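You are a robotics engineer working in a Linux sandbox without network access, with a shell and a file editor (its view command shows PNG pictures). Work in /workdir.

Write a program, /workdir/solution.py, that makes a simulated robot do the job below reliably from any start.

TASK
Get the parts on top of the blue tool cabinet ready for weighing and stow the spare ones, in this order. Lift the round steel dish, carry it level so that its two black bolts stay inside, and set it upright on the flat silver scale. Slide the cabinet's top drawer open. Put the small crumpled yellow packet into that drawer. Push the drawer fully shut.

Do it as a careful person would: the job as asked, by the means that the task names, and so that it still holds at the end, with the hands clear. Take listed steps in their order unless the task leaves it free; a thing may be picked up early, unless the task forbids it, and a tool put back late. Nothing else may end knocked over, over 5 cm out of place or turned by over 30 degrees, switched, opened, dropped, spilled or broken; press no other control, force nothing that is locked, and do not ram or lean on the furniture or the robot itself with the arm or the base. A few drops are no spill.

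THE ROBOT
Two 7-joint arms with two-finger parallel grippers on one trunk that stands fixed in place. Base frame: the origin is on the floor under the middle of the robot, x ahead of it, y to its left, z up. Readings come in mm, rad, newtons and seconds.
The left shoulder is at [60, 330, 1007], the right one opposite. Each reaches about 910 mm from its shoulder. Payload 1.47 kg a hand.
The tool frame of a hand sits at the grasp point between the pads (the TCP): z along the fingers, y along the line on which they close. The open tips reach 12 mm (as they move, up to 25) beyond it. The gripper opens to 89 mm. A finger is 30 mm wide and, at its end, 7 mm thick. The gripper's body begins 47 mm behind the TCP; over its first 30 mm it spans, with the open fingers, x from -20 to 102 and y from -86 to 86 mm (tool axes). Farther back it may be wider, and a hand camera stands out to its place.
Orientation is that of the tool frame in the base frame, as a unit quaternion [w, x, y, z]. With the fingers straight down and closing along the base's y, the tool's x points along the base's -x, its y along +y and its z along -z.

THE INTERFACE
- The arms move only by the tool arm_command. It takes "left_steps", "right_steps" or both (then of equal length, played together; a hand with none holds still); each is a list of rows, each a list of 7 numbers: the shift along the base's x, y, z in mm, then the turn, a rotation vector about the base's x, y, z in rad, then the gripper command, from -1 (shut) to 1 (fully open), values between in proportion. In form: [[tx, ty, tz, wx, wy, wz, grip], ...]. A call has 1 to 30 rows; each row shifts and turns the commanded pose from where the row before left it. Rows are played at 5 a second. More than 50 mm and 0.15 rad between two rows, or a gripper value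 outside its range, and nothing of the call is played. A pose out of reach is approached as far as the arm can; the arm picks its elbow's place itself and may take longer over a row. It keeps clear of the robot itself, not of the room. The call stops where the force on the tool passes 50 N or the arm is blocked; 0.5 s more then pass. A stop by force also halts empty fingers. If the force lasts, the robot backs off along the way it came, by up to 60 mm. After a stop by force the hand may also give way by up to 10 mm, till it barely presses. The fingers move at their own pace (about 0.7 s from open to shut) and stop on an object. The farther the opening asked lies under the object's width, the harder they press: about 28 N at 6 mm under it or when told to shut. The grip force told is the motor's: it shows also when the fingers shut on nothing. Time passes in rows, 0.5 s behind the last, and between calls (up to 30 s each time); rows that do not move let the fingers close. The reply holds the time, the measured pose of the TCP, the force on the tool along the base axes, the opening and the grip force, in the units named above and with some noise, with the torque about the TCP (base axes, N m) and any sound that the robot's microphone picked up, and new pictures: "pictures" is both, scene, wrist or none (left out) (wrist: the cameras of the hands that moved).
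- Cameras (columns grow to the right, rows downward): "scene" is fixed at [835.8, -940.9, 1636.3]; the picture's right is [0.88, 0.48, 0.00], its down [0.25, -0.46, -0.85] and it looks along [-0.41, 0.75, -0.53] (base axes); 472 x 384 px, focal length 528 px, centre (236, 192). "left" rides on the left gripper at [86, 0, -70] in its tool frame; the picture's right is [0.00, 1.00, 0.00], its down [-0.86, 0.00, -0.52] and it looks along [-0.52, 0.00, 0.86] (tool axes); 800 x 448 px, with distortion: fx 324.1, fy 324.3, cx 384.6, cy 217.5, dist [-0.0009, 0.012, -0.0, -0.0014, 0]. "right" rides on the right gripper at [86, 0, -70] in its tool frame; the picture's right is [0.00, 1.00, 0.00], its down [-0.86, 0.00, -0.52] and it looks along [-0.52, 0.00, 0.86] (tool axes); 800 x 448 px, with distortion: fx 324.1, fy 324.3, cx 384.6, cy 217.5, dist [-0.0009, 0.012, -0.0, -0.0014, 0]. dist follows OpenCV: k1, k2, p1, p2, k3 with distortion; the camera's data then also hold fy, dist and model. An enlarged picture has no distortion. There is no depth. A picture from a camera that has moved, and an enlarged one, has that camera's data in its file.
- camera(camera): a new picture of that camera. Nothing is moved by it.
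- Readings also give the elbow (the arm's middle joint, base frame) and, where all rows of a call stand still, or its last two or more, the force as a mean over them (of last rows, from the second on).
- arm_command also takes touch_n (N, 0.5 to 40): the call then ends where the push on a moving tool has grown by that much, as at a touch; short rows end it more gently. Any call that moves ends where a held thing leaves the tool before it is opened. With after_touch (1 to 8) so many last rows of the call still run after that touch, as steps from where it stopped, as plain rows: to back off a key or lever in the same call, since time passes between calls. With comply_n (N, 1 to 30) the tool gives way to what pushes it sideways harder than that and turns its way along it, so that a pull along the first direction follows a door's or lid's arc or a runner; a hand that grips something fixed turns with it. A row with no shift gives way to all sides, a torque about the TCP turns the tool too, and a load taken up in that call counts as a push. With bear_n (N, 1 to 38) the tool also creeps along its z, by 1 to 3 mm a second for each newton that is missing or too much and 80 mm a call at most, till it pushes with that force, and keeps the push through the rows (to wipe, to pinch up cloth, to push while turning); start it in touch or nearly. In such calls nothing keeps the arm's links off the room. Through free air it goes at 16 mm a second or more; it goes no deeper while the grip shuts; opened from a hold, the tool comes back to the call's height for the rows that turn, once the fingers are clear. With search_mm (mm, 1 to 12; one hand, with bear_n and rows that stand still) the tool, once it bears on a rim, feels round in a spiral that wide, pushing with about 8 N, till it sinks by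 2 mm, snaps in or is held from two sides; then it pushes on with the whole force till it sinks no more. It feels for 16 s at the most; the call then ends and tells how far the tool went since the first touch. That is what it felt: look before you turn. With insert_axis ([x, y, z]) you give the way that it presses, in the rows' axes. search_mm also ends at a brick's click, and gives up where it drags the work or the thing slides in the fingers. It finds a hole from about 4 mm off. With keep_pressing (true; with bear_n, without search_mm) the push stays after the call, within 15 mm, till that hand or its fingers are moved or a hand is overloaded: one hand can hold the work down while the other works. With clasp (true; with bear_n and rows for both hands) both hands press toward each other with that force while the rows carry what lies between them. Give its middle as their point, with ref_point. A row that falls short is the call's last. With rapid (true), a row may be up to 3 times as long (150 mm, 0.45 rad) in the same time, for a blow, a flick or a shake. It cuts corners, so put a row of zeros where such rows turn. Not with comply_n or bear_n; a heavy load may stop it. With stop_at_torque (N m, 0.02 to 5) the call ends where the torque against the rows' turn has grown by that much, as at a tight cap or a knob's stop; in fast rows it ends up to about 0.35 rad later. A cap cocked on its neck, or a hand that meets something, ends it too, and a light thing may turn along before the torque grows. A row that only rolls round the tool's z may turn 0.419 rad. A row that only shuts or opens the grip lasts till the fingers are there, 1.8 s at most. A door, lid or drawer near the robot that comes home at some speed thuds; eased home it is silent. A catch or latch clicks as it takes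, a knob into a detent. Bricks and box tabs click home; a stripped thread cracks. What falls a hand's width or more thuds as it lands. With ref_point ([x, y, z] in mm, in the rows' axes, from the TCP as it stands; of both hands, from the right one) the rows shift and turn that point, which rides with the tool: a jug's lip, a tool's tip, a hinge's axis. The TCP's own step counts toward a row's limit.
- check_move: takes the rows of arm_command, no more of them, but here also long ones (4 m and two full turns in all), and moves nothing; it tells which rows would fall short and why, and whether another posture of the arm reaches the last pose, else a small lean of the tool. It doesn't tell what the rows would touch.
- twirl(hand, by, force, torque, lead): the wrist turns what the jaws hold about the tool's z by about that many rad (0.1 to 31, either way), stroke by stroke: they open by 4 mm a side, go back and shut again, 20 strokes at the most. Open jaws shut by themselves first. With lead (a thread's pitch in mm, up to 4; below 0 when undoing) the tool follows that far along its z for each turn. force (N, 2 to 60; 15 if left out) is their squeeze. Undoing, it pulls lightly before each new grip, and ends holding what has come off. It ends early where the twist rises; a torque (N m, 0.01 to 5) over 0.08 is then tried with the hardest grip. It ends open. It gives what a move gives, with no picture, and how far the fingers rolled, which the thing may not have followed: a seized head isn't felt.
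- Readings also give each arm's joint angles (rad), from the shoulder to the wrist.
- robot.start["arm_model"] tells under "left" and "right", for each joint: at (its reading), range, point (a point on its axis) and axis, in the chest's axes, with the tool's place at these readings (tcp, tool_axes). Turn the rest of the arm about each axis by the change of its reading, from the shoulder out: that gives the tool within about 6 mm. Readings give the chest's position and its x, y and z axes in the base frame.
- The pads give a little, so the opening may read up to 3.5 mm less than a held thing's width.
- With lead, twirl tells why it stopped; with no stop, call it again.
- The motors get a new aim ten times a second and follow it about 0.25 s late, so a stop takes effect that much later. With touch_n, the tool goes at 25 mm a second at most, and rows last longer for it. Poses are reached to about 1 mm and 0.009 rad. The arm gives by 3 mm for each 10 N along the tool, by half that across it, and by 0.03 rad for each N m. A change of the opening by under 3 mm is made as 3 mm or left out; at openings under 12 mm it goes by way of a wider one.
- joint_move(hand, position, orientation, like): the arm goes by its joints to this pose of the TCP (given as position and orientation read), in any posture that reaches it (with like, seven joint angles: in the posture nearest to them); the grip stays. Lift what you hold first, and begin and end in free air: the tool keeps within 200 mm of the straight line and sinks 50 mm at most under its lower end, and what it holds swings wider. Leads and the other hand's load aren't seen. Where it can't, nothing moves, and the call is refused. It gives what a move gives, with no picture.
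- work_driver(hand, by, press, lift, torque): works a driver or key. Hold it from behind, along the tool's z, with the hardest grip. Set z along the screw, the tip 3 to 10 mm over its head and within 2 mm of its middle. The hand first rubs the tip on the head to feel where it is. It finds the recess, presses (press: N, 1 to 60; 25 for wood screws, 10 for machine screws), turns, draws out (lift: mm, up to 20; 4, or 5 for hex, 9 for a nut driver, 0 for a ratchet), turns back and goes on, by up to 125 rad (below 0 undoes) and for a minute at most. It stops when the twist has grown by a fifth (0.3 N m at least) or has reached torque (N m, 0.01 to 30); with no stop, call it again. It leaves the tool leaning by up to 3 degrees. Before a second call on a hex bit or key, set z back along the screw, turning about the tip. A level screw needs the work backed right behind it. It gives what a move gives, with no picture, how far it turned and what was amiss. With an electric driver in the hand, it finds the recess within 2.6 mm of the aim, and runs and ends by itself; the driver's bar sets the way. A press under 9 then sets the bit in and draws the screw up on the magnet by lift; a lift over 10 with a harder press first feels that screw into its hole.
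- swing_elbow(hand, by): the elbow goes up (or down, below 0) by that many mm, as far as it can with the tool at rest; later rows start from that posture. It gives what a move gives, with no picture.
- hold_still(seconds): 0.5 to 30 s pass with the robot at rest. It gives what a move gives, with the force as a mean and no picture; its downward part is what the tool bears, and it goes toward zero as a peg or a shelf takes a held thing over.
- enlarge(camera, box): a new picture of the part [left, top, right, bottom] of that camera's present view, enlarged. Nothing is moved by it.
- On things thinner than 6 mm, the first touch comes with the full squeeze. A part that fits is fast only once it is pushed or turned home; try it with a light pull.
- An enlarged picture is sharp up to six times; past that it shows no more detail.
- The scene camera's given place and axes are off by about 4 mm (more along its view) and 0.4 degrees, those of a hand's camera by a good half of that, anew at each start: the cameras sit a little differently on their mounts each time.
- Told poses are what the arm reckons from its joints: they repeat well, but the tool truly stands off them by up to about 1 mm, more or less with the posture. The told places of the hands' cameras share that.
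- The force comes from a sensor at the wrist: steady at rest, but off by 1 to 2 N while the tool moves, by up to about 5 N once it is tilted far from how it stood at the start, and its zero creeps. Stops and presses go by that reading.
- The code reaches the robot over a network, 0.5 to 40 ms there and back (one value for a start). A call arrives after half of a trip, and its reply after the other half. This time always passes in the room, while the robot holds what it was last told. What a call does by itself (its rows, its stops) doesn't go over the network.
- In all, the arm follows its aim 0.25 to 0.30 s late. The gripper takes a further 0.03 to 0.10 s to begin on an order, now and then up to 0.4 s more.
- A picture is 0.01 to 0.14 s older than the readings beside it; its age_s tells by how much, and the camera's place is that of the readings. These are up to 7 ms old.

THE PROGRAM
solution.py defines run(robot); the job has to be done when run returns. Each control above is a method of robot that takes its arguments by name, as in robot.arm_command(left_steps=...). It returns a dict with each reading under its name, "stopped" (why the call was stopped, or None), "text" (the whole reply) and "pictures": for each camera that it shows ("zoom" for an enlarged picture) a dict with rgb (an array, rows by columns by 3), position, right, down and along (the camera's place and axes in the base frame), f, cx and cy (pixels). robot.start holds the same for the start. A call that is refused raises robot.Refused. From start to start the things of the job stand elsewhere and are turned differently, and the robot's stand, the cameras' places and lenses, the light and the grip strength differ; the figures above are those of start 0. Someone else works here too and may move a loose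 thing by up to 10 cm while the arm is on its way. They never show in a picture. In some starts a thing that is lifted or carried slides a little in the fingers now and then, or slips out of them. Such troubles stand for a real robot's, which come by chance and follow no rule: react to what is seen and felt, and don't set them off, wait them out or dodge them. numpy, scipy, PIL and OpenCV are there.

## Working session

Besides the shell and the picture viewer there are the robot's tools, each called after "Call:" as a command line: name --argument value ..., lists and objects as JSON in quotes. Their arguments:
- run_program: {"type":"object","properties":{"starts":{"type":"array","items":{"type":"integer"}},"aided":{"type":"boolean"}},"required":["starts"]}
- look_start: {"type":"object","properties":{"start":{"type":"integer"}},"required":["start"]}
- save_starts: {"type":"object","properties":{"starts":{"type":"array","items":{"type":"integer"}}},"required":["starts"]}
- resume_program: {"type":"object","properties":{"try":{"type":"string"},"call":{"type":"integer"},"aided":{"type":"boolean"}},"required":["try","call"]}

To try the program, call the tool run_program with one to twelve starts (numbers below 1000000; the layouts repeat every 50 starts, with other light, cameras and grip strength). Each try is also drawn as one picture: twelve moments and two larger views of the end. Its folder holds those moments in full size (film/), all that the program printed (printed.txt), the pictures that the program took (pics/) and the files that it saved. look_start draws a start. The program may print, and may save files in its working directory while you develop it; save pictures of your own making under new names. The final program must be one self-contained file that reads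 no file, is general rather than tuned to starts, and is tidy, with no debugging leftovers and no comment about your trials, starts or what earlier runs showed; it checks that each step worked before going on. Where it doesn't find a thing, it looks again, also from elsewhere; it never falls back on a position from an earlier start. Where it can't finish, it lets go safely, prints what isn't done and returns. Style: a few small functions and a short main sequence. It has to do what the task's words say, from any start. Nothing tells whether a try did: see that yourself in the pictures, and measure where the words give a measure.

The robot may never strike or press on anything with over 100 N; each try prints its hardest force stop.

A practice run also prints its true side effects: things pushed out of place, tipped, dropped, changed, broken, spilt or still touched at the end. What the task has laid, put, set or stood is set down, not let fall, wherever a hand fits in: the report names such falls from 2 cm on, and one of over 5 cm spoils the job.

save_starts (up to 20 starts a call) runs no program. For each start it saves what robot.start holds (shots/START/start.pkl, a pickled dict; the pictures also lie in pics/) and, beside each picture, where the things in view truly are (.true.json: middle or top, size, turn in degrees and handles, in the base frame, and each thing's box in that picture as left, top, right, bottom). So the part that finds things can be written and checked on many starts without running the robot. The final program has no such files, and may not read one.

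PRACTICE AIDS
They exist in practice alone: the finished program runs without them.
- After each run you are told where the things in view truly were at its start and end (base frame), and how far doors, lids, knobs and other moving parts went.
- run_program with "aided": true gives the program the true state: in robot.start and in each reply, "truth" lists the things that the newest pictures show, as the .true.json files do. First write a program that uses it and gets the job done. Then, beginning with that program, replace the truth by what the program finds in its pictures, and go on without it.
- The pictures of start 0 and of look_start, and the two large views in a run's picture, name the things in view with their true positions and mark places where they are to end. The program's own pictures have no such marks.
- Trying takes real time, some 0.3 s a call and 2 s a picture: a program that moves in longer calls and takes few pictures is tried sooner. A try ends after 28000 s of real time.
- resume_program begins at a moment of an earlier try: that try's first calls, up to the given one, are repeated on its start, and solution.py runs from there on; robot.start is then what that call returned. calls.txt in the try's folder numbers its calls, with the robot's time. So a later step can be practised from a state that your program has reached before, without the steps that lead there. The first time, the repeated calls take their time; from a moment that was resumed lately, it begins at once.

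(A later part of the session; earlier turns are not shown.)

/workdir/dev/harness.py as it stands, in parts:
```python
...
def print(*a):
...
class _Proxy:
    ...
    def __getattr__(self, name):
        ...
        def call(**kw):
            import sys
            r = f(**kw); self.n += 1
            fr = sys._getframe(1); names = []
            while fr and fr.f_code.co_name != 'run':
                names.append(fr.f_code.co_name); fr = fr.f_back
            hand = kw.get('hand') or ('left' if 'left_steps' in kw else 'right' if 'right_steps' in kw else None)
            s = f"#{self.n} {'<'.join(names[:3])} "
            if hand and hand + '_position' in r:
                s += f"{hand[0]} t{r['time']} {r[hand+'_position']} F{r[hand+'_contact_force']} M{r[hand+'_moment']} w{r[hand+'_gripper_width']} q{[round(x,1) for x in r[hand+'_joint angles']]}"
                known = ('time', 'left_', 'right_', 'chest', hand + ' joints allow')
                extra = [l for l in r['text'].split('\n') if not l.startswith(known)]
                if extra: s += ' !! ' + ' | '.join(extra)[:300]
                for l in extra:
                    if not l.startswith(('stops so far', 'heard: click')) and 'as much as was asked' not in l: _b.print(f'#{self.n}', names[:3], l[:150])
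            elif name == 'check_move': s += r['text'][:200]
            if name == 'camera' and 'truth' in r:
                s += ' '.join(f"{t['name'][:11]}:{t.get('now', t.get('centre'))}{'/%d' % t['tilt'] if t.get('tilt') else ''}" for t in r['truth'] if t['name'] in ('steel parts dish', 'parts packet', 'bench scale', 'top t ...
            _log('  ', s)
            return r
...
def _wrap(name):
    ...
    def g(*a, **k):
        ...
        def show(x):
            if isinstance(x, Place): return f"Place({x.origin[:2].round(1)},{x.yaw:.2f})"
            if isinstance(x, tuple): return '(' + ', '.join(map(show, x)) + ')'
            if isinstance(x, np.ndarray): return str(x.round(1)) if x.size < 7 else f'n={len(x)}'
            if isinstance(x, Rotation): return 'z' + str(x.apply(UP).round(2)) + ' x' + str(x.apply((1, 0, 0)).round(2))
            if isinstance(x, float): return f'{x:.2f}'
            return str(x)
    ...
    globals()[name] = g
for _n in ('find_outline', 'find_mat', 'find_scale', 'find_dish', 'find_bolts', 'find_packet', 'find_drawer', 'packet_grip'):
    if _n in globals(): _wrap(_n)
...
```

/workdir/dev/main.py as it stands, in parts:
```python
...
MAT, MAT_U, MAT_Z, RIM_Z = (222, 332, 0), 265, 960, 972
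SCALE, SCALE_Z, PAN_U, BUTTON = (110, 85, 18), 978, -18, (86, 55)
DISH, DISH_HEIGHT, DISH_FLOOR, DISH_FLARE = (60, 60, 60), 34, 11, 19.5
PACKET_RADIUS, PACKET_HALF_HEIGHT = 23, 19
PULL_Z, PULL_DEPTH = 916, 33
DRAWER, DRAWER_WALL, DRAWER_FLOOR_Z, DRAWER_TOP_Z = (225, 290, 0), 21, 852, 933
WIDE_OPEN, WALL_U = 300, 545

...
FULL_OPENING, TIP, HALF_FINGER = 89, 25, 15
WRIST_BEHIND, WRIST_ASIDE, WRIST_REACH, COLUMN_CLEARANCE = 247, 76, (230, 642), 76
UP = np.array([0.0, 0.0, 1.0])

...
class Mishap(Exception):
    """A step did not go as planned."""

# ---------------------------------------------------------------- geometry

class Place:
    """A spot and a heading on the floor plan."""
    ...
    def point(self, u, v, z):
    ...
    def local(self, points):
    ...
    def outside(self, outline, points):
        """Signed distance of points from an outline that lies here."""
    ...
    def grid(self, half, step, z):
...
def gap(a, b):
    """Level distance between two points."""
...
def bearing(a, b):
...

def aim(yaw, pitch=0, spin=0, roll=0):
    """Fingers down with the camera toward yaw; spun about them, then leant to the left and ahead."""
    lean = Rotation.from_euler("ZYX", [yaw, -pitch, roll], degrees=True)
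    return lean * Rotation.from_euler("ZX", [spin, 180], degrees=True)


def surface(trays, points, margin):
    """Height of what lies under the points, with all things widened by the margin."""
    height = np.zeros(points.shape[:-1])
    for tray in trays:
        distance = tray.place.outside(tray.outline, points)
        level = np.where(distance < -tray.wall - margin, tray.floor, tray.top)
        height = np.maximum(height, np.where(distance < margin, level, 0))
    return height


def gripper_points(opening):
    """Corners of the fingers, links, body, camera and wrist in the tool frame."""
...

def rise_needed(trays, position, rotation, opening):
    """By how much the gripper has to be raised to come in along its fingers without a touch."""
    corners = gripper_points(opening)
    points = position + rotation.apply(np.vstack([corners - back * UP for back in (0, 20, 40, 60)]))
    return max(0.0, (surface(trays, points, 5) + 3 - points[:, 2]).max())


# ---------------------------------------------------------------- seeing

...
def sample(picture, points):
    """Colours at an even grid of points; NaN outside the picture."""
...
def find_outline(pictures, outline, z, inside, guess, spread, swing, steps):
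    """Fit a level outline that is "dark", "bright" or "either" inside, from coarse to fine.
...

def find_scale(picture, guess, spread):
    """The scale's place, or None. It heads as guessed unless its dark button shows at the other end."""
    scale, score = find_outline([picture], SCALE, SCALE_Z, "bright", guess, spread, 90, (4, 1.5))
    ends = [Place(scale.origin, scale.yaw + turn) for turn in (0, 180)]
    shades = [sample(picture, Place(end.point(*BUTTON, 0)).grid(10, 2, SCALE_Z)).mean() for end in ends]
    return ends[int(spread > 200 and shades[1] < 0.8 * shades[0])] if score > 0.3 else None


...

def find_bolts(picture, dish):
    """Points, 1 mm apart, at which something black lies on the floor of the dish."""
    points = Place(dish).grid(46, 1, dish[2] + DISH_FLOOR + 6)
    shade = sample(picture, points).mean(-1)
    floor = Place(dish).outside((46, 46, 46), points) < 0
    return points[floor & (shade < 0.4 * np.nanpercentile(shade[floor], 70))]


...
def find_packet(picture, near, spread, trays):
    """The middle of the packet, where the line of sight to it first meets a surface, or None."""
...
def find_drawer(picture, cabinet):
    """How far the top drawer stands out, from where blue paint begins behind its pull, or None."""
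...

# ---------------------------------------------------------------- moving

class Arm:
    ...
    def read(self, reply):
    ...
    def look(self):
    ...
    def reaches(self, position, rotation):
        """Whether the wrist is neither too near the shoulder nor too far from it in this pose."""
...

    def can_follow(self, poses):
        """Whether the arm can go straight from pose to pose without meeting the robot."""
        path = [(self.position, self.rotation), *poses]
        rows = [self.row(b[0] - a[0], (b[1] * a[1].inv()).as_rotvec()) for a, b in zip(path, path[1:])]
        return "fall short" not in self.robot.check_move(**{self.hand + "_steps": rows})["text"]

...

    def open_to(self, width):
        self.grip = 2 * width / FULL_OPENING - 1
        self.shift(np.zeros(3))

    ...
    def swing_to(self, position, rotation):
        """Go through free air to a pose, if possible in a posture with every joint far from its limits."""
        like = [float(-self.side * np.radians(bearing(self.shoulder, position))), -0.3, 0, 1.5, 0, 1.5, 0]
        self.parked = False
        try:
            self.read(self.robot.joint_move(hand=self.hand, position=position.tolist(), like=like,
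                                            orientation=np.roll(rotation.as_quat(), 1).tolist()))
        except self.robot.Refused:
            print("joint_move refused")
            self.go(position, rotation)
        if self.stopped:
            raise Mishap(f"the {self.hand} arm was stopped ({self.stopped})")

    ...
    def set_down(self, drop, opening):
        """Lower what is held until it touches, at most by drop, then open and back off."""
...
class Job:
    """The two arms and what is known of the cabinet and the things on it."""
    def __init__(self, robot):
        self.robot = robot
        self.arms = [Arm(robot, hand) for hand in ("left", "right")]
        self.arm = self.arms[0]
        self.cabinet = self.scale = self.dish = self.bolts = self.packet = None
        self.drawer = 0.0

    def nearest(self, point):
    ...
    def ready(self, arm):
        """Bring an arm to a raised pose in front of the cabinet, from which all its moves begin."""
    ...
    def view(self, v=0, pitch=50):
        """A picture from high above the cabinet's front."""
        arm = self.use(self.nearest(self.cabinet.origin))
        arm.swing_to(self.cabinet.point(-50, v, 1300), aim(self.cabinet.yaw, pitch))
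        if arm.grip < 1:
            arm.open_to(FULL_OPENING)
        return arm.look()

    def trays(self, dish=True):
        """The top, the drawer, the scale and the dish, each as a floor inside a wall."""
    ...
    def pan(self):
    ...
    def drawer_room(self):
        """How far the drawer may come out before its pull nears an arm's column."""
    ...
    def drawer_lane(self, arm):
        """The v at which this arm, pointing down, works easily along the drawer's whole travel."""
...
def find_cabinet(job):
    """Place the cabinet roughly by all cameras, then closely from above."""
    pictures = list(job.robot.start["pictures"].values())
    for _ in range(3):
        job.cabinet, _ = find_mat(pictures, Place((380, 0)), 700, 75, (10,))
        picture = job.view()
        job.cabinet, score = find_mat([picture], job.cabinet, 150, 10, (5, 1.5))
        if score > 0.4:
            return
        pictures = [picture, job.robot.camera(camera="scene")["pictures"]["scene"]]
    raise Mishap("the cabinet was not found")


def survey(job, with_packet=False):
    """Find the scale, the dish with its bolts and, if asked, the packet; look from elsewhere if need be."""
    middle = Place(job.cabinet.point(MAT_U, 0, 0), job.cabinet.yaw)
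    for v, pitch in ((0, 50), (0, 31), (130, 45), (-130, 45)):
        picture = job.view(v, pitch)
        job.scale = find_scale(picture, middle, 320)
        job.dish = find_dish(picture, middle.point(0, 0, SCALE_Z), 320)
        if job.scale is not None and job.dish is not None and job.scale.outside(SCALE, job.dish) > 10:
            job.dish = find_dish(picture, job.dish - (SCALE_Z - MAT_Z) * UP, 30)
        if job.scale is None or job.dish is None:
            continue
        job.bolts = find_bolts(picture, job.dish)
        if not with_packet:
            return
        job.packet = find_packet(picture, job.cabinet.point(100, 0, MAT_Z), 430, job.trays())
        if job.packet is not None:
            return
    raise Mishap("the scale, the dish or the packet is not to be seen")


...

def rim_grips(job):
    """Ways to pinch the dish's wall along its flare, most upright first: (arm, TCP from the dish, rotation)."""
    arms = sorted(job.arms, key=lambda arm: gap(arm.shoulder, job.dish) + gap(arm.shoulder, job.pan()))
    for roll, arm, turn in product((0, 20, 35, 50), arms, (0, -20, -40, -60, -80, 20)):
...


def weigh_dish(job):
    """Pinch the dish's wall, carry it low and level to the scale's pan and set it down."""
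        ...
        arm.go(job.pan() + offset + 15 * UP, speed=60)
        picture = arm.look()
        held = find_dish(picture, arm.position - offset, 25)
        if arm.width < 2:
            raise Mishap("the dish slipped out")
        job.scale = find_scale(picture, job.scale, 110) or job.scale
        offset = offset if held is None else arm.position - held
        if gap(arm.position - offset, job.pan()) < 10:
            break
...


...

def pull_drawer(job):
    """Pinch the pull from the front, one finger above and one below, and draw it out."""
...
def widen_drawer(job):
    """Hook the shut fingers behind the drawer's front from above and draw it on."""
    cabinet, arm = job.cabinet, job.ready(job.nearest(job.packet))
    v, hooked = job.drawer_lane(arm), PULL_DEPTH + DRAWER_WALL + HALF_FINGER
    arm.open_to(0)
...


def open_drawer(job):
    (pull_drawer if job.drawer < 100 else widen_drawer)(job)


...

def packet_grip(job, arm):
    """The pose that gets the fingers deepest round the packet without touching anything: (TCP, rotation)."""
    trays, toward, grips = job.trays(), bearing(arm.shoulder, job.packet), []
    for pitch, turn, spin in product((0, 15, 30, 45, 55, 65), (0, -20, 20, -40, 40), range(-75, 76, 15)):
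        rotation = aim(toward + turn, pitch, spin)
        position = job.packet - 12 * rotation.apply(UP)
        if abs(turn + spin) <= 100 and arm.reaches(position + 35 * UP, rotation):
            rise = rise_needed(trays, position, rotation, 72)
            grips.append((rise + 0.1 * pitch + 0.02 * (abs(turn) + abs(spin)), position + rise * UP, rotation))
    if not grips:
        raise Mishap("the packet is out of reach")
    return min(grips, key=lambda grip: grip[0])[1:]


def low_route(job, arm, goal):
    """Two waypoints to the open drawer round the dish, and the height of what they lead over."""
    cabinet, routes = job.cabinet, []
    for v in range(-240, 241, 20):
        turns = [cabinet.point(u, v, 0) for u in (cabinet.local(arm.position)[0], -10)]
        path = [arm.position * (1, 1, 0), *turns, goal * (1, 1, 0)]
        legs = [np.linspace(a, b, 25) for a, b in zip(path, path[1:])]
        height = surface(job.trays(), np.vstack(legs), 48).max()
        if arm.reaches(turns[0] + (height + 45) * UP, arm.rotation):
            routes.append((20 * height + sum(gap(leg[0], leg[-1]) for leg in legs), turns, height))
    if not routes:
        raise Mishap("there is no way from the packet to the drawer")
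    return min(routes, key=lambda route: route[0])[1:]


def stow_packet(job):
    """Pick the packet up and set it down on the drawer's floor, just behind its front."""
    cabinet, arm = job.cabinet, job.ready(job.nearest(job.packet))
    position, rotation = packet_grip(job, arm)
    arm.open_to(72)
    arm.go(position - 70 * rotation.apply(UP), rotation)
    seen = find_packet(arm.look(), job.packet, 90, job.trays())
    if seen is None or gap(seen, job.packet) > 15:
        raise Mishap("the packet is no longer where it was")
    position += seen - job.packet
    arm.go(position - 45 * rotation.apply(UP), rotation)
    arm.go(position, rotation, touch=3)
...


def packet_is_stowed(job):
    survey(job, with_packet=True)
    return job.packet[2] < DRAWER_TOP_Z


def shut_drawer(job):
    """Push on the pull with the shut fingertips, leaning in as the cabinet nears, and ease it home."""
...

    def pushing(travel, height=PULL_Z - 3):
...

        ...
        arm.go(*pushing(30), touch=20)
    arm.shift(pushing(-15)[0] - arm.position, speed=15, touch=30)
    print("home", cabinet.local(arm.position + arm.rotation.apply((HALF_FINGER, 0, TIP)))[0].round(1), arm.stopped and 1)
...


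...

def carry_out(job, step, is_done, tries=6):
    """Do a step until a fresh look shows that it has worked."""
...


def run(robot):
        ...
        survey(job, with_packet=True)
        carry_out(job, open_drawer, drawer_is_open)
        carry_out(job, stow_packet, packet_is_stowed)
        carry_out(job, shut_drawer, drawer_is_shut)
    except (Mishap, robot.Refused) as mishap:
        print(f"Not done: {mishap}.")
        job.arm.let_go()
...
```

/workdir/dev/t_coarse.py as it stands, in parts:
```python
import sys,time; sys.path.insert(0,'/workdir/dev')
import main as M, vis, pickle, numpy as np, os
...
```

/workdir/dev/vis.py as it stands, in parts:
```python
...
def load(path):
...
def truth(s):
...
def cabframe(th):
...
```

View /tmp/a.png

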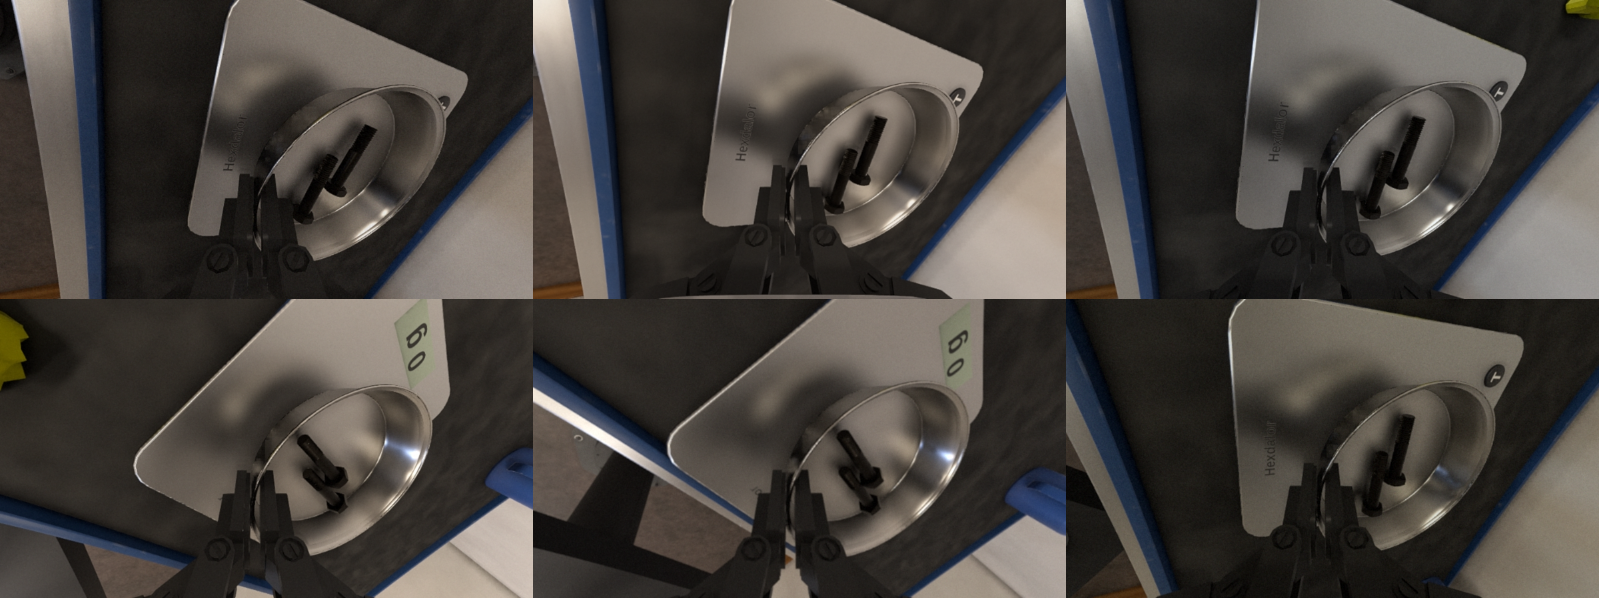

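```bash
cd /workdir && cp dev/main.py dev/main_v1.py && python - <<'E'
s=open('dev/main.py').read()
def rep(a,b,n=1):
    global s
    assert s.count(a)>=1,a
    s=s.replace(a,b)
def between(a,b,new):
    global s
    i=s.index(a); j=s.index(b,i) if b else len(s)
    s=s[:i]+new+s[j:]
rep("PACKET_RADIUS, PACKET_HALF_HEIGHT = 23, 19","PACKET_RADIUS, PACKET_HALF_HEIGHT, PACKET_OPENING = 23, 19, 72")
between("def rise_needed(","# ------",'''def rise_needed(trays, position, rotation, opening):
    """By how much the gripper has to be raised to come in along its fingers without a touch."""
    corners = gripper_points(opening)
    points = position[..., None, :] + rotation.apply(np.vstack([corners - back * UP for back in (0, 20, 40, 60)]))
    return max(0.0, (surface(trays, points, 5) + 3 - points[..., 2]).max())


''')
between("def find_scale(","def find_bolts(",'''def find_scale(picture, guess, spread, swing):
    """The scale's place, or None."""
    scale, score = find_outline([picture], SCALE, SCALE_Z, "bright", guess, spread, swing, (4, 1.5))
    return scale if score > 0.4 else None


def button_ahead(picture, scale):
    """The scale's place, heading toward the end with the dark button."""
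    ends = [Place(scale.origin, scale.yaw + turn) for turn in (0, 180)]
    shades = [sample(picture, Place(end.point(*BUTTON, 0)).grid(10, 2, SCALE_Z)).mean() for end in ends]
    return ends[int(shades[1] < 0.8 * shades[0])]


def find_dish(picture, near, spread, steps, offsets=(0,)):
    """The middle of the dish's foot, taken to stand as high as the given point, or None.

    From close by, trying several offsets in height makes up for the play in the camera's mount.
    """
    fits = [find_outline([picture], DISH, near[2] + DISH_HEIGHT + offset, "either", Place(near), spread, 0, steps)
            for offset in offsets]
    rim, score = max(fits, key=lambda fit: fit[1])
    return rim.point(0, 0, near[2]) if score > 0.3 else None


''')
rep('''# ---------------------------------------------------------------- moving
''','''def find_tools(picture, cabinet, travel):
    """Points at which something bright lies on the floor of the open drawer."""
    u, v = np.arange(PULL_DEPTH + DRAWER_WALL - travel, 0, 4), np.arange(-DRAWER[1], DRAWER[1], 4)
    points = cabinet.point(u[:, None], v, DRAWER_FLOOR_Z + 5)
    shade = sample(picture, points).mean(-1)
    return points[shade > 2 * np.nanmedian(shade) + 10]


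# ---------------------------------------------------------------- moving
''')
between("    def can_follow(","    def open_to(",'''    def legs(self, poses):
        """The shifts and turns that lead from here through the poses."""
        path = [(self.position, self.rotation), *poses]
        return [(b[0] - a[0], (b[1] * a[1].inv()).as_rotvec()) for a, b in zip(path, path[1:])]

    def row(self, shift, turn):
        return [float(value) for value in (*shift, *turn, self.grip)]

    def can_follow(self, poses):
        """Whether the arm can go straight from pose to pose without meeting the robot."""
        rows = [self.row(*leg) for leg in self.legs(poses)]
        return "fall short" not in self.robot.check_move(**{self.hand + "_steps": rows})["text"]

    def play(self, legs, speed=200, touch=None):
        """Shift and turn evenly along the legs, at most until the push has grown by touch newtons."""
        rows = []
        for shift, turn in legs:
            count = int(max(np.linalg.norm(shift) / (speed / 5), np.linalg.norm(turn) / 0.12)) + 1
            rows += [self.row(shift / count, turn / count)] * count
        rows += [self.row(STILL, STILL)] * (speed > 100)
        guard = {"touch_n": touch} if touch else {}
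        for first in range(0, len(rows), 30):
            self.read(self.robot.arm_command(**{self.hand + "_steps": rows[first:first + 30]}, **guard))
            if self.stopped:
                return

    def shift(self, shift, speed=200, touch=None):
        self.play([(shift, STILL)], speed, touch)

    def follow(self, poses, speed=200, touch=None):
        """Move straight from pose to pose, and make sure of having got to the last one."""
        self.play(self.legs(poses), speed, touch)
        (shift, turn), = self.legs(poses[-1:])
        if np.linalg.norm(shift) > 6 or np.linalg.norm(turn) > 0.08:
            raise Mishap(f"the {self.hand} hand did not arrive ({self.stopped or 'out of reach'})")

    def go(self, position, rotation=None, speed=200, touch=None):
        self.follow([(position, self.rotation if rotation is None else rotation)], speed, touch)

''')
rep("UP = np.array([0.0, 0.0, 1.0])","UP, STILL = np.array([0.0, 0.0, 1.0]), np.zeros(3)")
rep("self.shift(np.zeros(3))","self.shift(STILL, speed=100)")
rep('''            self.go(position, rotation)
        if self.stopped''','''            self.play(self.legs([(position, rotation)]))
        if self.stopped''')
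rep('''        self.cabinet = self.scale = self.dish = self.bolts = self.packet = None
        self.drawer = 0.0
''','''        self.cabinet = self.scale = self.dish = self.bolts = self.packet = self.tools = None
        self.drawer, self.view_error = 0.0, STILL
''')
rep('''        return arm.look()

''','''        picture = arm.look()
        return {**picture, "position": picture["position"] - self.view_error}

    def scene(self):
        return self.robot.camera(camera="scene")["pictures"]["scene"]

''')
rep('''job.robot.camera(camera="scene")["pictures"]["scene"]]''','job.scene()]')
between("def survey(","def rim_grips(",'''def survey(job):
    """Find the scale, and the dish with its bolts; look from elsewhere if need be."""
    middle = Place(job.cabinet.point(MAT_U, 0, 0), job.cabinet.yaw)
    for viewpoint in VIEWPOINTS:
        picture = job.view(*viewpoint)
        scale = find_scale(picture, middle, 320, 90)
        dish = find_dish(picture, middle.point(0, 0, (MAT_Z + SCALE_Z) / 2), 320, (4, 2))
        if scale is None or dish is None:
            continue
        level = np.interp(scale.outside(SCALE, dish), (0, 44, 50), (SCALE_Z, (MAT_Z + SCALE_Z) / 2, MAT_Z))
        dish = find_dish(picture, np.append(dish[:2], level), 20, (1.5,))
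        if dish is not None:
            job.scale, job.dish, job.bolts = button_ahead(picture, scale), dish, find_bolts(picture, dish)
            return picture
    raise Mishap("the scale or the dish is not to be seen")


def locate_packet(job):
    """Find the packet on the cabinet or in its drawer; look from elsewhere if need be."""
    for viewpoint in VIEWPOINTS:
        picture = survey(job) if viewpoint is VIEWPOINTS[0] else job.view(*viewpoint)
        job.packet = find_packet(picture, job.cabinet.point(100, 0, MAT_Z), 430, job.trays())
        if job.packet is not None:
            return job.packet
    raise Mishap("the packet is not to be seen")


def measure_drawer(job):
    for v in (0, 100, -100):
        picture = job.view(v, 31)
        travel = find_drawer(picture, job.cabinet)
        if travel is not None:
            job.drawer = travel
            if travel > 100:
                job.tools = find_tools(picture, job.cabinet, travel)
            return travel
    raise Mishap("the drawer's front is not to be seen")


''')
rep("UP, STILL =","VIEWPOINTS = ((0, 50), (0, 31), (150, 45), (-150, 45), (150, 20), (-150, 20))\nUP, STILL =")
between("def weigh_dish(","def pull_drawer(",'''def pinch_dish(job, arm, offset, rotation):
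    """Take the dish's wall between the fingers, looking at it twice on the way in."""
    arm.open_to(24)
    for back, speed, touch, leeway in ((60, 200, None, 15), (0, 25, 4, 7)):
        arm.go(job.dish + offset - back * rotation.apply(UP), rotation, speed, touch)
        seen = find_dish(arm.look(), job.dish, 25, (1.5,), range(-10, 11, 2))
        if seen is None or gap(seen, job.dish) > leeway:
            raise Mishap("the dish is no longer where it was")
        if back:
            job.dish = seen
            arm.go(seen + offset - 35 * rotation.apply(UP), rotation)
    arm.open_to(0)
    if not 2 < arm.width < 12:
        raise Mishap("the fingers missed the dish's wall")


def weigh_dish(job):
    """Carry the dish low and level to the scale's pan, which the fixed camera keeps an eye on."""
    arm, offset, rotation = next(rim_grips(job), (None,) * 3)
    if arm is None:
        raise Mishap("no hand can carry the dish to the scale")
    before = find_scale(job.scene(), job.scale, 40, 5)
    pinch_dish(job, job.ready(arm), offset, rotation)
    lift = 15 if job.dish[2] == SCALE_Z else 15 + SCALE_Z - MAT_Z
    spare = job.dish[2] + lift - SCALE_Z
    arm.go(job.dish + offset + lift * UP, speed=60)
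    arm.go(job.pan() + offset + spare * UP, speed=100)
    now = before and find_scale(job.scene(), before, 110, 30)
    if now and gap(now.origin, before.origin) > 15:
        job.scale = Place(job.scale.origin + now.origin - before.origin, job.scale.yaw + now.yaw - before.yaw)
        arm.go(job.pan() + offset + spare * UP, speed=100)
    if arm.width < 2:
        raise Mishap("the dish slipped out")
    arm.set_down(spare + SCALE_Z - MAT_Z + 5, 24)


def dish_is_weighed(job):
    survey(job)
    return gap(job.dish, job.pan()) < 18


''')
between("def pull_drawer(","def open_drawer(",'''def approach_pull(job, arm):
    """Bring the open fingers, level and one above the other, in front of the pull."""
    cabinet = job.cabinet
    between = np.mean([cabinet.local(each.shoulder)[1] for each in job.arms])
    slanted, level = (aim(cabinet.yaw - 15 * arm.side, pitch, -90 * arm.side) for pitch in (45, 90))
    arm.open_to(45)
    for aside in (40, 0, 80, -40, -80, -120):
        v = np.clip(between - aside * arm.side, -200, 200)
        way_in = [(cabinet.point(-job.drawer - 80, v, 1080), slanted),
                  (cabinet.point(-job.drawer - 65, v, PULL_Z), level)]
        way_out = [(cabinet.point(-min(job.drawer_room(), PINCHED_TRAVEL) - 45, v, z), level) for z in (PULL_Z, 1140)]
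        if arm.can_follow(way_in + way_out):
            arm.follow(way_in)
            arm.go(cabinet.point(-job.drawer - 15, v, PULL_Z), speed=100)
            return
    raise Mishap("no hand can reach the drawer's pull")


def pull_drawer(job):
    """Feel for the drawer's front, pinch the pull and draw it out."""
    arm = job.ready(max(job.arms, key=lambda arm: gap(arm.shoulder, job.cabinet.origin)))
    approach_pull(job, arm)
    ahead = job.cabinet.ahead
    arm.shift(40 * ahead, speed=15, touch=4)
    if not arm.stopped:
        raise Mishap("the fingers did not meet the drawer's front")
    felt = job.cabinet.local(arm.position)[0] + TIP - PULL_DEPTH + job.drawer
    print("felt", felt, job.drawer)
    job.cabinet, job.view_error = Place(job.cabinet.point(felt, 0, 0), job.cabinet.yaw), job.view_error - felt * ahead
    arm.shift(-5 * ahead)
    arm.open_to(0)
    if not 18 < arm.width < 30:
        raise Mishap("the fingers missed the drawer's pull")
    arm.shift(-25 * ahead, speed=20)
    arm.shift(-(min(job.drawer_room(), PINCHED_TRAVEL) - job.drawer - 25) * ahead, speed=60)
    if arm.width < 18:
        raise Mishap("the fingers slid off the drawer's pull")
    arm.open_to(45)
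    arm.shift(-45 * ahead)
    arm.shift((1140 - PULL_Z) * UP)


def widen_drawer(job):
    """Hook the shut fingers behind the drawer's front from above and draw it on."""
    cabinet, arm = job.cabinet, job.ready(job.nearest(job.cabinet.origin))
    v, hooked = job.drawer_lane(arm), PULL_DEPTH + DRAWER_WALL + HALF_FINGER
    arm.open_to(0)
    arm.go(cabinet.point(hooked + 15 - job.drawer, v, 970), aim(cabinet.yaw))
    arm.go(cabinet.point(hooked + 15 - job.drawer, v, DRAWER_TOP_Z), touch=4)
    arm.go(cabinet.point(hooked - job.drawer_room(), v, DRAWER_TOP_Z), touch=20)
    arm.shift(15 * cabinet.ahead)


''')
rep("WIDE_OPEN, WALL_U = 300, 545","PINCHED_TRAVEL, WIDE_OPEN, WALL_U = 165, 300, 545")
rep("""    (pull_drawer if job.drawer < 100 else widen_drawer)(job)""","""    if job.drawer < 120:
        job.drawer = job.drawer if job.drawer > 8 else 0.0
        pull_drawer(job)
    else:
        widen_drawer(job)""")
between("def packet_grip(","def shut_drawer(",'''def packet_grip(job, arm):
    """The grip that gets the fingers deepest round the packet without a touch: (TCP, (yaw, pitch, spin))."""
    trays, toward, grips = job.trays(), bearing(arm.shoulder, job.packet), []
    for pitch, turn, spin in product((0, 15, 30, 45, 55, 65), (0, -20, 20, -40, 40), range(-75, 76, 15)):
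        angles = (toward + turn, pitch, spin)
        rotation = aim(*angles)
        position = job.packet - 12 * rotation.apply(UP)
        if abs(turn + spin) <= 100 and arm.reaches(position + 35 * UP, rotation):
            rise = rise_needed(trays, position, rotation, PACKET_OPENING)
            grips.append((rise + 0.1 * pitch + 0.02 * (abs(turn) + abs(spin)), position + rise * UP, angles))
    if not grips:
        raise Mishap("the packet is out of reach")
    return min(grips, key=lambda grip: grip[0])[1:]


def packet_berth(job, arm, position, angles):
    """The pose that stands the packet, as gripped, on a near and bare spot of the drawer's floor."""
    (yaw, pitch, spin), trays, berths = angles, job.trays(), []
    grip = aim(*angles).inv().apply(position - job.packet)
    for depth, v in product((36, 48, 62, 80, 105, 135), range(-210, 211, 35)):
        spot = job.cabinet.point(PULL_DEPTH + DRAWER_WALL + depth - job.drawer, v, DRAWER_FLOOR_Z + PACKET_HALF_HEIGHT)
        cost = gap(spot, job.packet) + 500 * (np.hypot(*(job.tools - spot)[:, :2].T) < 28).any()
        for turn, tilt in product(range(-60, 61, 20), (0, -12, 12, -25, -40)):
            heading = bearing(arm.shoulder, spot) + turn
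            if abs(turn + spin) <= 100 and pitch + tilt >= 0:
                berths.append((cost + abs(heading - yaw) + 0.4 * tilt ** 2, spot, (heading, pitch + tilt, spin)))
    for _, spot, angles in sorted(berths, key=lambda berth: berth[0]):
        rotation = aim(*angles)
        position = spot + rotation.apply(grip)
        if (all(arm.reaches(position + z * UP, rotation) for z in (0, 70, 140))
                and rise_needed(trays, position + 3 * UP, rotation, PACKET_OPENING) < 3):
            return position, rotation
    raise Mishap("there is no room for the packet in the drawer")


def low_route(job, arm, start, rotation, goal):
    """Waypoints on which the gripped packet passes low over the top, round the dish, to above the goal."""
    cabinet, trays, routes = job.cabinet, job.trays(), []
    hang = start[2] - job.packet[2] + PACKET_HALF_HEIGHT
    for v in range(-240, 241, 20):
        path = [start, *(cabinet.point(u, v, start[2]) for u in (cabinet.local(start)[0], -10))]
        points = np.vstack([np.linspace(a, b, 20) for a, b in zip(path, path[1:])])
        z = max(surface(trays, points, 45).max() + hang + 14, start[2] + rise_needed(trays, points, rotation, 50))
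        path = [np.append(point[:2], z) for point in (*path, goal)]
        if all(arm.reaches(point, rotation) for point in path[1:3]):
            routes.append((20 * z + sum(map(gap, path, path[1:])), path))
    if not routes:
        raise Mishap("there is no way from the packet to the drawer")
    return min(routes, key=lambda route: route[0])[1]


def stow_packet(job):
    """Pick the packet up, carry it low to the drawer and set it down there."""
    arm = job.ready(job.nearest(job.packet))
    position, angles = packet_grip(job, arm)
    rotation = aim(*angles)
    berth, lowering = packet_berth(job, arm, position, angles)
    lifted, *turns, above = low_route(job, arm, position, rotation, berth)
    arm.open_to(PACKET_OPENING)
    arm.go(position - 70 * rotation.apply(UP), rotation)
    seen = find_packet(arm.look(), job.packet, 90, job.trays())
    if seen is None or gap(seen, job.packet) > 15:
        raise Mishap("the packet is no longer where it was")
    shift = (seen - job.packet) * (0.7, 0.7, 0)
    arm.go(position + shift - 45 * rotation.apply(UP), rotation)
    arm.go(position + shift, rotation, touch=3)
    arm.open_to(0)
    if not 25 < arm.width < 64:
        raise Mishap("the fingers missed the packet")
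    arm.go(lifted + shift, speed=100)
    arm.follow([(turns[0], rotation), (turns[1], rotation), (above, lowering), (berth + 18 * UP, lowering)], speed=170)
    if arm.width < 25:
        raise Mishap("the packet slipped out")
    arm.set_down(28, PACKET_OPENING)


def packet_is_stowed(job):
    return locate_packet(job)[2] < DRAWER_TOP_Z


''')
rep("job.ready(job.nearest(job.packet))\n    v = job.drawer_lane","job.ready(job.nearest(job.cabinet.origin))\n    v = job.drawer_lane")
between("    arm.shift(pushing(-15)[0]","def carry_out(",'''    for push in (25, 40):
        arm.shift(pushing(-push / 2)[0] - arm.position, speed=15, touch=push)
        print("home", cabinet.local(arm.position - pushing(0)[0] + cabinet.origin)[0].round(1))
        if (arm.position - pushing(0)[0]) @ cabinet.ahead > -2.5:
            break
    arm.shift(-30 * cabinet.ahead, speed=100)


def drawer_is_shut(job):
    return measure_drawer(job) < 6


''')
rep("        survey(job, with_packet=True)\n        carry_out(job, open","        carry_out(job, open")
rep("""        carry_out(job, shut_drawer, drawer_is_shut)
""","""        carry_out(job, shut_drawer, drawer_is_shut)
        carry_out(job, weigh_dish, dish_is_weighed)
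""")
open('dev/main.py','w').write(s)
h=open('dev/harness.py').read()
h=h.replace("'packet_grip')","'packet_grip', 'packet_berth', 'low_route', 'find_tools')")
h=h.replace("            if isinstance(x, tuple)","            if isinstance(x, (tuple, list))")
h=h.replace("'<'.join(names[:3])","'<'.join([n for n in names if n not in ('play', 'follow', 'shift', 'carry_out')][:3])").replace("names[:3], l","[n for n in names if n not in ('play', 'follow', 'shift', 'carry_out')][:2], l")
open('dev/harness.py','w').write(h)
E
cat > dev/t_plan.py <<'E'
import sys,pickle,time; sys.path.insert(0,'dev')
from main import *
import vis
rng=np.random.default_rng(0)
class R: pass
def mk(s):
    r=R(); r.start=pickle.load(open(f'shots/{s}/start.pkl','rb')); r.start.setdefault('stopped',None); job=Job(r); th=vis.truth(s)
    h,n,m=vis.cabframe(th); yaw=np.degrees(np.arctan2(n[1],n[0])); job.cabinet=cab=Place(h-2*n,yaw)
    job.scale=Place(np.array(th['bench scale pan']['top'])+18*n,yaw)
    job.dish=np.array(th['steel parts dish']['centre'])-(0,0,17); job.packet=np.array(th['parts packet']['centre'])
    job.bolts=np.vstack([job.dish+[a,b,17]@np.array([n,m,UP]) for a in range(-35,25,2) for b in (-12,-10,11,13)])
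    return job
def moved(job,p,rad,others):
    top=Place(job.cabinet.point(MAT_U,0,0),job.cabinet.yaw)
    while 1:
        a=rng.uniform(0,2*np.pi); q=p+rng.uniform(40,100)*np.array([np.cos(a),np.sin(a),0])
        if top.outside(MAT,q)<-rad and job.scale.outside(SCALE,q)>rad: return q
if __name__=='__main__':
  N=int(sys.argv[2]); bad=0; tot=0
  for s in range(40):
    out=[]
    for k in range(N):
        job=mk(s)
        if sys.argv[1]=='dish':
            if k: d=moved(job,job.dish,60,0)-job.dish; job.dish=job.dish+d; job.bolts=job.bolts+d
            g=next(rim_grips(job),None)
            out.append('NONE%s'%job.dish[:2].round() if g is None else g[0].hand[0]+'%d'%np.degrees(np.arccos(-g[2].apply(UP)[2])))
            bad+=g is None
        else:
            if k: job.packet=moved(job,job.packet,25,0)
            job.dish=job.pan(); job.drawer=job.drawer_room(); cab=job.cabinet
            job.tools=np.vstack([cab.point(np.arange(122+(v+77)*0.14,322,4)-job.drawer,v,857) for v in np.linspace(-77,270,9)])
            arm=job.nearest(job.packet); t=time.time()
            try:
                p,a=packet_grip(job,arm); b,r=packet_berth(job,arm,p,a); path=low_route(job,arm,p,aim(*a),b)
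                u,v=cab.local(b)
                out.append(f"{arm.hand[0]} p{a[1]}>{np.degrees(np.arccos(min(1,-r.apply(UP)[2]))):.0f} z{p[2]:.0f}/{path[0][2]:.0f} ({u+job.drawer:.0f},{v:.0f}) L{sum(map(gap,path,path[1:])):.0f}" if k==0 else f"{p[2]:.0f}")
                if time.time()-t>2.5: out.append('SLOW%.0f'%(time.time()-t))
            except Mishap as e:
                out.append(f'[{str(e)[-22:]} {gap(arm.shoulder,job.packet):.0f}]'); bad+=1
        tot+=1
    print(s,*out)
  print(bad,tot)
E
python dev/t_plan.py dish 10 | awk '{printf "%s%s", $0, (NR%2?" || ":"\n")}'; python dev/t_plan.py packet 7
```

```text
0 r19 r19 r19 r19 l19 r19 r19 r19 r19 r19 || 1 r27 r27 r27 r27 r39 r27 r27 r27 r27 l19
2 r19 r19 r19 r19 l19 r19 r19 r19 r19 r19 || 3 l19 l19 l19 l19 l19 l19 l19 l19 r19 r19
4 r19 r19 r19 r19 r19 r19 l19 r19 r19 r19 || 5 r19 r19 r19 r19 r19 r19 r19 r19 r19 r19
6 r19 r19 r19 r19 r19 r19 r19 r19 r19 r19 || 7 l19 l19 r19 r19 r19 r19 l19 l19 r19 r19
8 l19 l19 l19 l19 l19 l19 l19 l19 l19 l19 || 9 l19 r19 r19 l19 l19 l19 r19 l19 l19 r19
10 r19 r19 r19 r19 r19 r19 r19 r19 r19 r19 || 11 r19 r19 r19 r19 r19 r19 r19 r19 r19 r19
12 r19 r19 r19 r19 r19 r19 r19 r19 r19 r19 || 13 r19 r19 r19 r19 r19 r19 r19 r19 r19 r19
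14 r19 r19 r19 r19 r19 l19 r19 r19 r19 r19 || 15 l19 l19 r19 l19 l19 l19 r19 l19 r19 l19
16 r19 r19 l19 r19 r19 r19 r19 r19 r19 r19 || 17 l19 l19 l19 r19 l19 l19 l19 l19 r19 l19
18 r19 r19 r19 r19 r19 r19 l19 r19 r19 r19 || 19 l19 r19 r19 l19 l19 r19 l19 r19 r19 l19
20 r19 r19 r19 r19 r19 r19 r19 r19 l19 r19 || 21 r19 r19 r19 r19 r19 r19 r19 l19 r19 r19
22 r19 l19 l19 l19 l19 r19 r19 r19 r19 r19 || 23 r19 r27 r19 r19 r19 r19 r19 r19 r19 r19
24 r19 r19 r19 r19 r19 r19 l19 l19 r19 r19 || 25 r19 r19 r19 r19 r19 r19 r19 l19 l19 r19
26 r19 r19 r19 r19 r19 r19 r19 r19 r19 r19 || 27 r19 r19 r19 r27 r19 r19 r27 r19 r19 r19
28 l19 l19 l19 l19 l19 l19 l19 l19 l19 l19 || 29 r19 r19 r19 r19 r19 r19 l19 r19 r19 r19
30 r19 l19 l19 r19 r19 l19 l19 l19 r19 r19 || 31 r19 l19 r19 r19 l19 r19 l19 r19 r19 l19
32 r19 r19 r19 r19 r19 r19 r19 r19 r19 r19 || 33 r19 r19 r19 r19 r19 r19 r19 r19 r19 r19
34 r19 r19 r27 r27 r19 r39 r19 r19 r19 r27 || 35 r19 l19 r19 r19 r19 r19 r19 r19 r19 r19
36 r19 r19 r19 r19 r19 r19 r19 r19 r19 r19 || 37 r19 r19 r19 r19 l19 r19 r19 r19 r19 r19
38 l19 l19 l19 r19 r19 l19 r19 l19 l19 r27 || 39 r19 r19 r19 r19 r19 r19 r19 l19 r19 r19
0 400 || 0 l p30>30 z995/1027 (110,141) L314 991 991 991 991 1000 991
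1 l p0>0 z1000/1032 (134,210) L310 991 991 994 994 991 991
2 l p0>0 z991/1023 (116,175) L338 991 991 991 991 991 991
3 l p15>15 z991/1023 (113,105) L543 992 993 993 993 991 993
4 l p0>0 z991/1023 (116,175) L398 [e packet to the drawer 660] 998 991 991 991 991
5 l p30>30 z993/1025 (110,141) L529 [e packet to the drawer 796] 992 990 992 993 993
6 [e packet to the drawer 800] 993 992 [e packet to the drawer 716] 992 990 992
7 l p0>0 z991/1023 (189,-105) L588 998 991 991 1000 996 992
8 l p0>12 z991/1023 (157,-140) L696 991 [e packet in the drawer 415] 991 991 991 991
9 l p15>15 z991/1023 (113,105) L494 991 991 997 991 993 991
10 r p30>30 z993/1019 (110,175) L825 993 993 992 993 993 993
11 l p0>0 z991/1023 (116,175) L289 991 991 991 991 991 991
12 l p0>0 z991/1023 (116,175) L375 992 991 996 991 991 991
13 l p0>0 z991/1023 (116,175) L418 991 991 991 991 991 991
14 l p45>45 z992/1024 (182,-100) L783 992 999 990 [e packet to the drawer 862] 990 992
15 [e packet to the drawer 659] 991 991 994 991 991 991
16 l p0>0 z991/1023 (116,175) L356 991 991 994 991 991 1000
17 l p15>15 z991/1023 (113,105) L495 991 991 991 994 991 996
18 l p0>0 z1000/1032 (116,210) L316 991 991 991 991 991 991
19 l p45>45 z992/1024 (182,-100) L786 993 990 992 992 992 992
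20 l p0>0 z991/1023 (116,175) L344 991 991 991 991 991 991
21 l p30>30 z993/1025 (110,141) L554 993 993 993 993 992 993
22 l p0>0 z991/1023 (116,175) L307 996 996 996 991 1000 996
23 l p0>0 z991/1023 (189,-105) L559 991 991 991 991 991 994
24 l p0>0 z991/1023 (116,175) L355 1000 991 991 991 991 991
25 l p0>0 z991/1023 (116,175) L378 991 991 991 991 991 1000
26 l p45>45 z992/1024 (182,-100) L778 993 990 [packet is out of reach 920] 990 990 993
27 l p45>33 z993/1025 (111,140) L602 [packet is out of reach 932] [e packet to the drawer 906] 996 992 988 995
28 l p0>12 z991/1023 (117,37) L388 996 991 1000 991 991 991
29 l p30>30 z993/1025 (110,71) L617 991 996 992 994 999 [e packet to the drawer 800]
30 l p15>3 z994/1060 (134,210) L454 [e packet to the drawer 652] 993 991 991 997 991
31 l p15>3 z997/1063 (134,209) L463 993 [e packet to the drawer 643] 992 [e packet to the drawer 715] [e packet to the drawer 646] [e packet to the drawer 763]
32 l p0>0 z1000/1032 (116,210) L316 991 991 991 991 991 991
33 r p0>12 z991/1023 (100,175) L349 991 991 991 991 991 991
34 l p30>30 z993/1025 (110,175) L480 996 992 998 992 992 992
35 l p45>45 z992/1024 (182,-101) L679 999 995 994 993 988 993
36 r p0>12 z991/1023 (100,175) L400 991 991 991 991 991 991
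37 [e packet to the drawer 805] 993 992 992 [e packet to the drawer 770] 992 990
38 l p0>0 z991/1023 (116,175) L417 991 991 996 991 991 991
39 l p15>15 z991/1023 (113,141) L466 991 991 991 991 991 991
18 280
```

```bash
cd /workdir && cat > dev/ed.py <<'E'
s=open('/workdir/dev/main.py').read()
def rep(a,b):
    global s
    assert s.count(a)>=1,a
    s=s.replace(a,b)
def between(a,b,new):
    global s
    i=s.index(a); j=s.index(b,i) if b else len(s)
    s=s[:i]+new+s[j:]
def save():
    open('/workdir/dev/main.py','w').write(s)
    open('/workdir/solution.py','w').write(s+open('/workdir/dev/harness.py').read())
E
python - <<'E'
import sys; sys.path.insert(0,'/workdir/dev')
from ed import *
between("def aim(","def surface(",'''def aim(yaw, pitch=0, spin=0, roll=0):
    """Fingers down with the camera toward yaw; spun about them, then leant to the left and ahead."""
    yaw, pitch, spin, roll, flip = np.radians(np.broadcast_arrays(yaw, pitch, spin, roll, 180))
    lean = Rotation.from_euler("ZYX", np.stack([yaw, -pitch, roll], -1))
    return lean * Rotation.from_euler("ZX", np.stack([spin, flip], -1))


''')
between("def packet_grip(","def stow_packet(",'''def attitudes(arm, point):
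    """The ways in which an arm can point its hand at a spot, and how awkward each of them is."""
    turn, pitch, spin = np.array(list(product(range(-40, 41, 20), (0, 15, 30, 45, 55, 65), range(-75, 76, 15)))).T
    rotations = aim(bearing(arm.shoulder, point) + turn, pitch, spin)
    easy = np.abs(turn + spin) <= 100
    return rotations[easy], (0.1 * pitch + 0.02 * (np.abs(turn) + np.abs(spin)))[easy]


def packet_grip(job, arm):
    """The pose that gets the fingers deepest round the packet without touching anything."""
    trays, grips = job.trays(), []
    for rotation, awkward in zip(*attitudes(arm, job.packet)):
        position = job.packet - 12 * rotation.apply(UP)
        if arm.reaches(position + 35 * UP, rotation):
            rise = rise_needed(trays, position, rotation, PACKET_OPENING)
            grips.append((rise + awkward, position + rise * UP, rotation))
    if not grips:
        raise Mishap("the packet is out of reach")
    return min(grips, key=lambda grip: grip[0])[1:]


def packet_berth(job, arm, position, rotation):
    """The pose that stands the packet, gripped so, upright on a near and bare spot of the drawer's floor."""
    trays, berths = job.trays(), []
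    for depth, v in product((36, 48, 62, 80, 105, 135), range(-210, 211, 35)):
        spot = job.cabinet.point(PULL_DEPTH + DRAWER_WALL + depth - job.drawer, v, DRAWER_FLOOR_Z + PACKET_HALF_HEIGHT)
        turns = attitudes(arm, spot)[0] * rotation.inv()
        tilt, swing = np.degrees([np.arccos(turns.apply(UP)[:, 2].clip(-1, 1)), turns.magnitude()])
        cluttered = (np.hypot(*(job.tools - spot)[:, :2].T) < 28).any()
        costs = gap(spot, job.packet) + 500 * cluttered + swing + 0.4 * tilt ** 2
        berths += [(costs[i], spot, turns, i) for i in np.flatnonzero((tilt < 42) & (swing < 120))]
    for _, spot, turns, i in sorted(berths, key=lambda berth: berth[0]):
        berth, lowering = spot + turns[i].apply(position - job.packet), turns[i] * rotation
        if (all(arm.reaches(berth + z * UP, lowering) for z in (0, 70, 140))
                and rise_needed(trays, berth + 3 * UP, lowering, PACKET_OPENING) < 3):
            return berth, lowering
    raise Mishap("there is no room for the packet in the drawer")


def low_route(job, arm, start, rotation, goal):
    """Waypoints on which the gripped packet passes low over the top, round the dish, to above the goal."""
    cabinet, trays, routes = job.cabinet, job.trays(), []
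    hang, (depth, _) = start[2] - job.packet[2] + PACKET_HALF_HEIGHT, cabinet.local(start)
    for share, v in product((1, 0.8, 0.6), range(-240, 241, 20)):
        path = [start, *(cabinet.point(u, v, start[2]) for u in (share * depth, 0))]
        points = np.vstack([np.linspace(a, b, 20) for a, b in zip(path, path[1:])])
        z = max(surface(trays, points, 45).max() + hang + 14, start[2] + rise_needed(trays, points, rotation, 50))
        path = [np.append(point[:2], z) for point in (*path, goal)]
        if all(arm.reaches(point, rotation) for point in path[1:3]):
            routes.append((20 * z + sum(map(gap, path, path[1:])), path))
    if not routes:
        raise Mishap("there is no way from the packet to the drawer")
    return min(routes, key=lambda route: route[0])[1]


''')
rep('''    position, angles = packet_grip(job, arm)
    rotation = aim(*angles)
    berth, lowering = packet_berth(job, arm, position, angles)
''','''    position, rotation = packet_grip(job, arm)
    berth, lowering = packet_berth(job, arm, position, rotation)
''')
save()
E
sed -i 's/path=low_route(job,arm,p,aim(\*a),b)/path=low_route(job,arm,p,a,b); pit=lambda r: np.degrees(np.arccos(min(1,-r.apply(UP)[2])))/; s/p{a\[1\]}>/p{pit(a):.0f}>/; s/else f"{p\[2\]:.0f}")/else f"{p[2]:.0f}\/{path[0][2]-1000:.0f}")/' dev/t_plan.py; python dev/t_plan.py packet 7
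```

```text
0 l p30>30 z995/1027 (110,141) L298 991/23 991/23 991/23 991/23 1000/32 991/23
1 l p0>0 z1000/1026 (134,210) L286 991/23 991/23 994/26 994/26 991/23 991/17
2 l p0>0 z991/1017 (134,210) L287 991/23 991/23 991/23 991/23 991/23 991/23
3 l p15>15 z991/1023 (113,105) L514 992/18 993/25 993/25 993/25 991/23 993/25
4 l p0>0 z991/1023 (116,175) L363 991/23 998/30 991/23 991/23 991/23 991/23
5 l p30>30 z993/1025 (110,141) L525 1000/32 992/24 990/16 992/24 993/25 993/25
6 l p30>30 z1000/1032 (110,142) L569 993/25 992/24 996/28 992/24 990/22 992/24
7 l p0>0 z991/1023 (116,175) L378 998/30 991/17 991/23 1000/26 996/28 992/18
8 l p0>15 z991/1023 (156,-104) L602 991/23 991/23 991/17 991/17 991/23 991/23
9 l p15>15 z991/1023 (113,105) L464 991/23 991/23 997/29 991/23 993/25 991/23
10 r p30>30 z993/1025 (132,204) L481 993/25 993/25 992/24 993/25 993/25 993/25
11 l p0>0 z991/1017 (116,175) L273 991/23 991/23 991/23 991/17 991/23 991/23
12 l p0>0 z991/1023 (116,175) L356 992/24 991/23 996/28 991/23 991/23 991/23
13 l p0>0 z991/1023 (116,175) L392 991/23 991/23 991/23 991/23 991/23 991/23
14 l p45>45 z992/1024 (182,-100) L597 992/24 999/31 990/17 992/24 990/22 992/24
15 l p0>0 z991/1023 (116,175) L430 991/23 991/23 994/26 991/23 991/23 991/23
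16 l p0>0 z991/1023 (116,175) L336 991/23 991/23 994/26 991/23 991/23 1000/32
17 l p15>15 z991/1023 (113,105) L463 991/23 991/23 991/23 994/26 991/23 996/28
18 l p0>0 z1000/1032 (134,210) L276 991/23 991/23 991/23 991/23 991/23 991/23
19 l p45>45 z992/1024 (182,-100) L610 993/25 990/16 992/24 992/24 992/24 992/24
20 l p0>0 z991/1017 (134,210) L293 991/23 991/23 991/23 991/23 991/23 991/23
21 l p30>30 z993/1025 (110,141) L515 993/25 993/25 993/25 993/25 992/18 993/25
22 l p0>0 z991/1023 (116,175) L294 996/28 996/28 996/28 991/23 1000/32 996/28
23 l p0>0 z991/1023 (116,175) L352 991/23 991/17 991/17 991/23 991/23 994/26
24 l p0>0 z991/1023 (134,210) L300 1000/32 991/23 991/23 991/23 991/23 991/23
25 l p0>0 z991/1023 (134,210) L323 991/23 991/23 991/23 991/23 991/23 1000/32
26 l p45>45 z992/1024 (182,-100) L640 993/25 990/22 [packet is out of reach 920] 990/17 990/22 993/25
27 l p45>45 z993/1025 (182,-101) L712 [packet is out of reach 932] 988/20 996/28 992/24 988/20 995/27
28 l p0>0 z991/1017 (116,70) L317 996/22 991/23 1000/26 991/17 991/23 991/23
29 l p30>30 z993/1025 (110,71) L573 991/23 996/28 992/24 994/26 999/31 1000/32
30 l p15>15 z994/1060 (113,175) L450 991/57 993/25 991/57 991/57 997/63 991/57
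31 l p15>15 z997/1063 (116,178) L443 993/25 991/57 992/24 994/60 991/57 997/63
32 l p0>0 z1000/1026 (134,210) L275 991/23 991/23 991/23 991/23 991/23 991/17
33 r p0>15 z991/1023 (132,207) L277 991/23 991/23 991/23 991/23 991/23 991/23
34 l p30>30 z993/1025 (110,175) L455 996/28 992/24 998/30 992/24 992/24 992/24
35 l p45>45 z992/1024 (182,-101) L584 999/31 995/27 994/26 993/25 988/14 993/25
36 r p0>0 z991/1023 (116,175) L342 991/23 991/23 991/23 991/23 991/23 991/23
37 l p30>30 z993/1025 (110,71) L606 993/25 992/24 992/24 993/25 992/24 990/22
38 l p0>0 z991/1023 (116,175) L379 991/23 991/17 996/28 991/17 991/23 991/23
39 l p15>15 z991/1023 (115,178) L423 991/23 991/23 991/23 991/23 991/23 991/23
2 280
```

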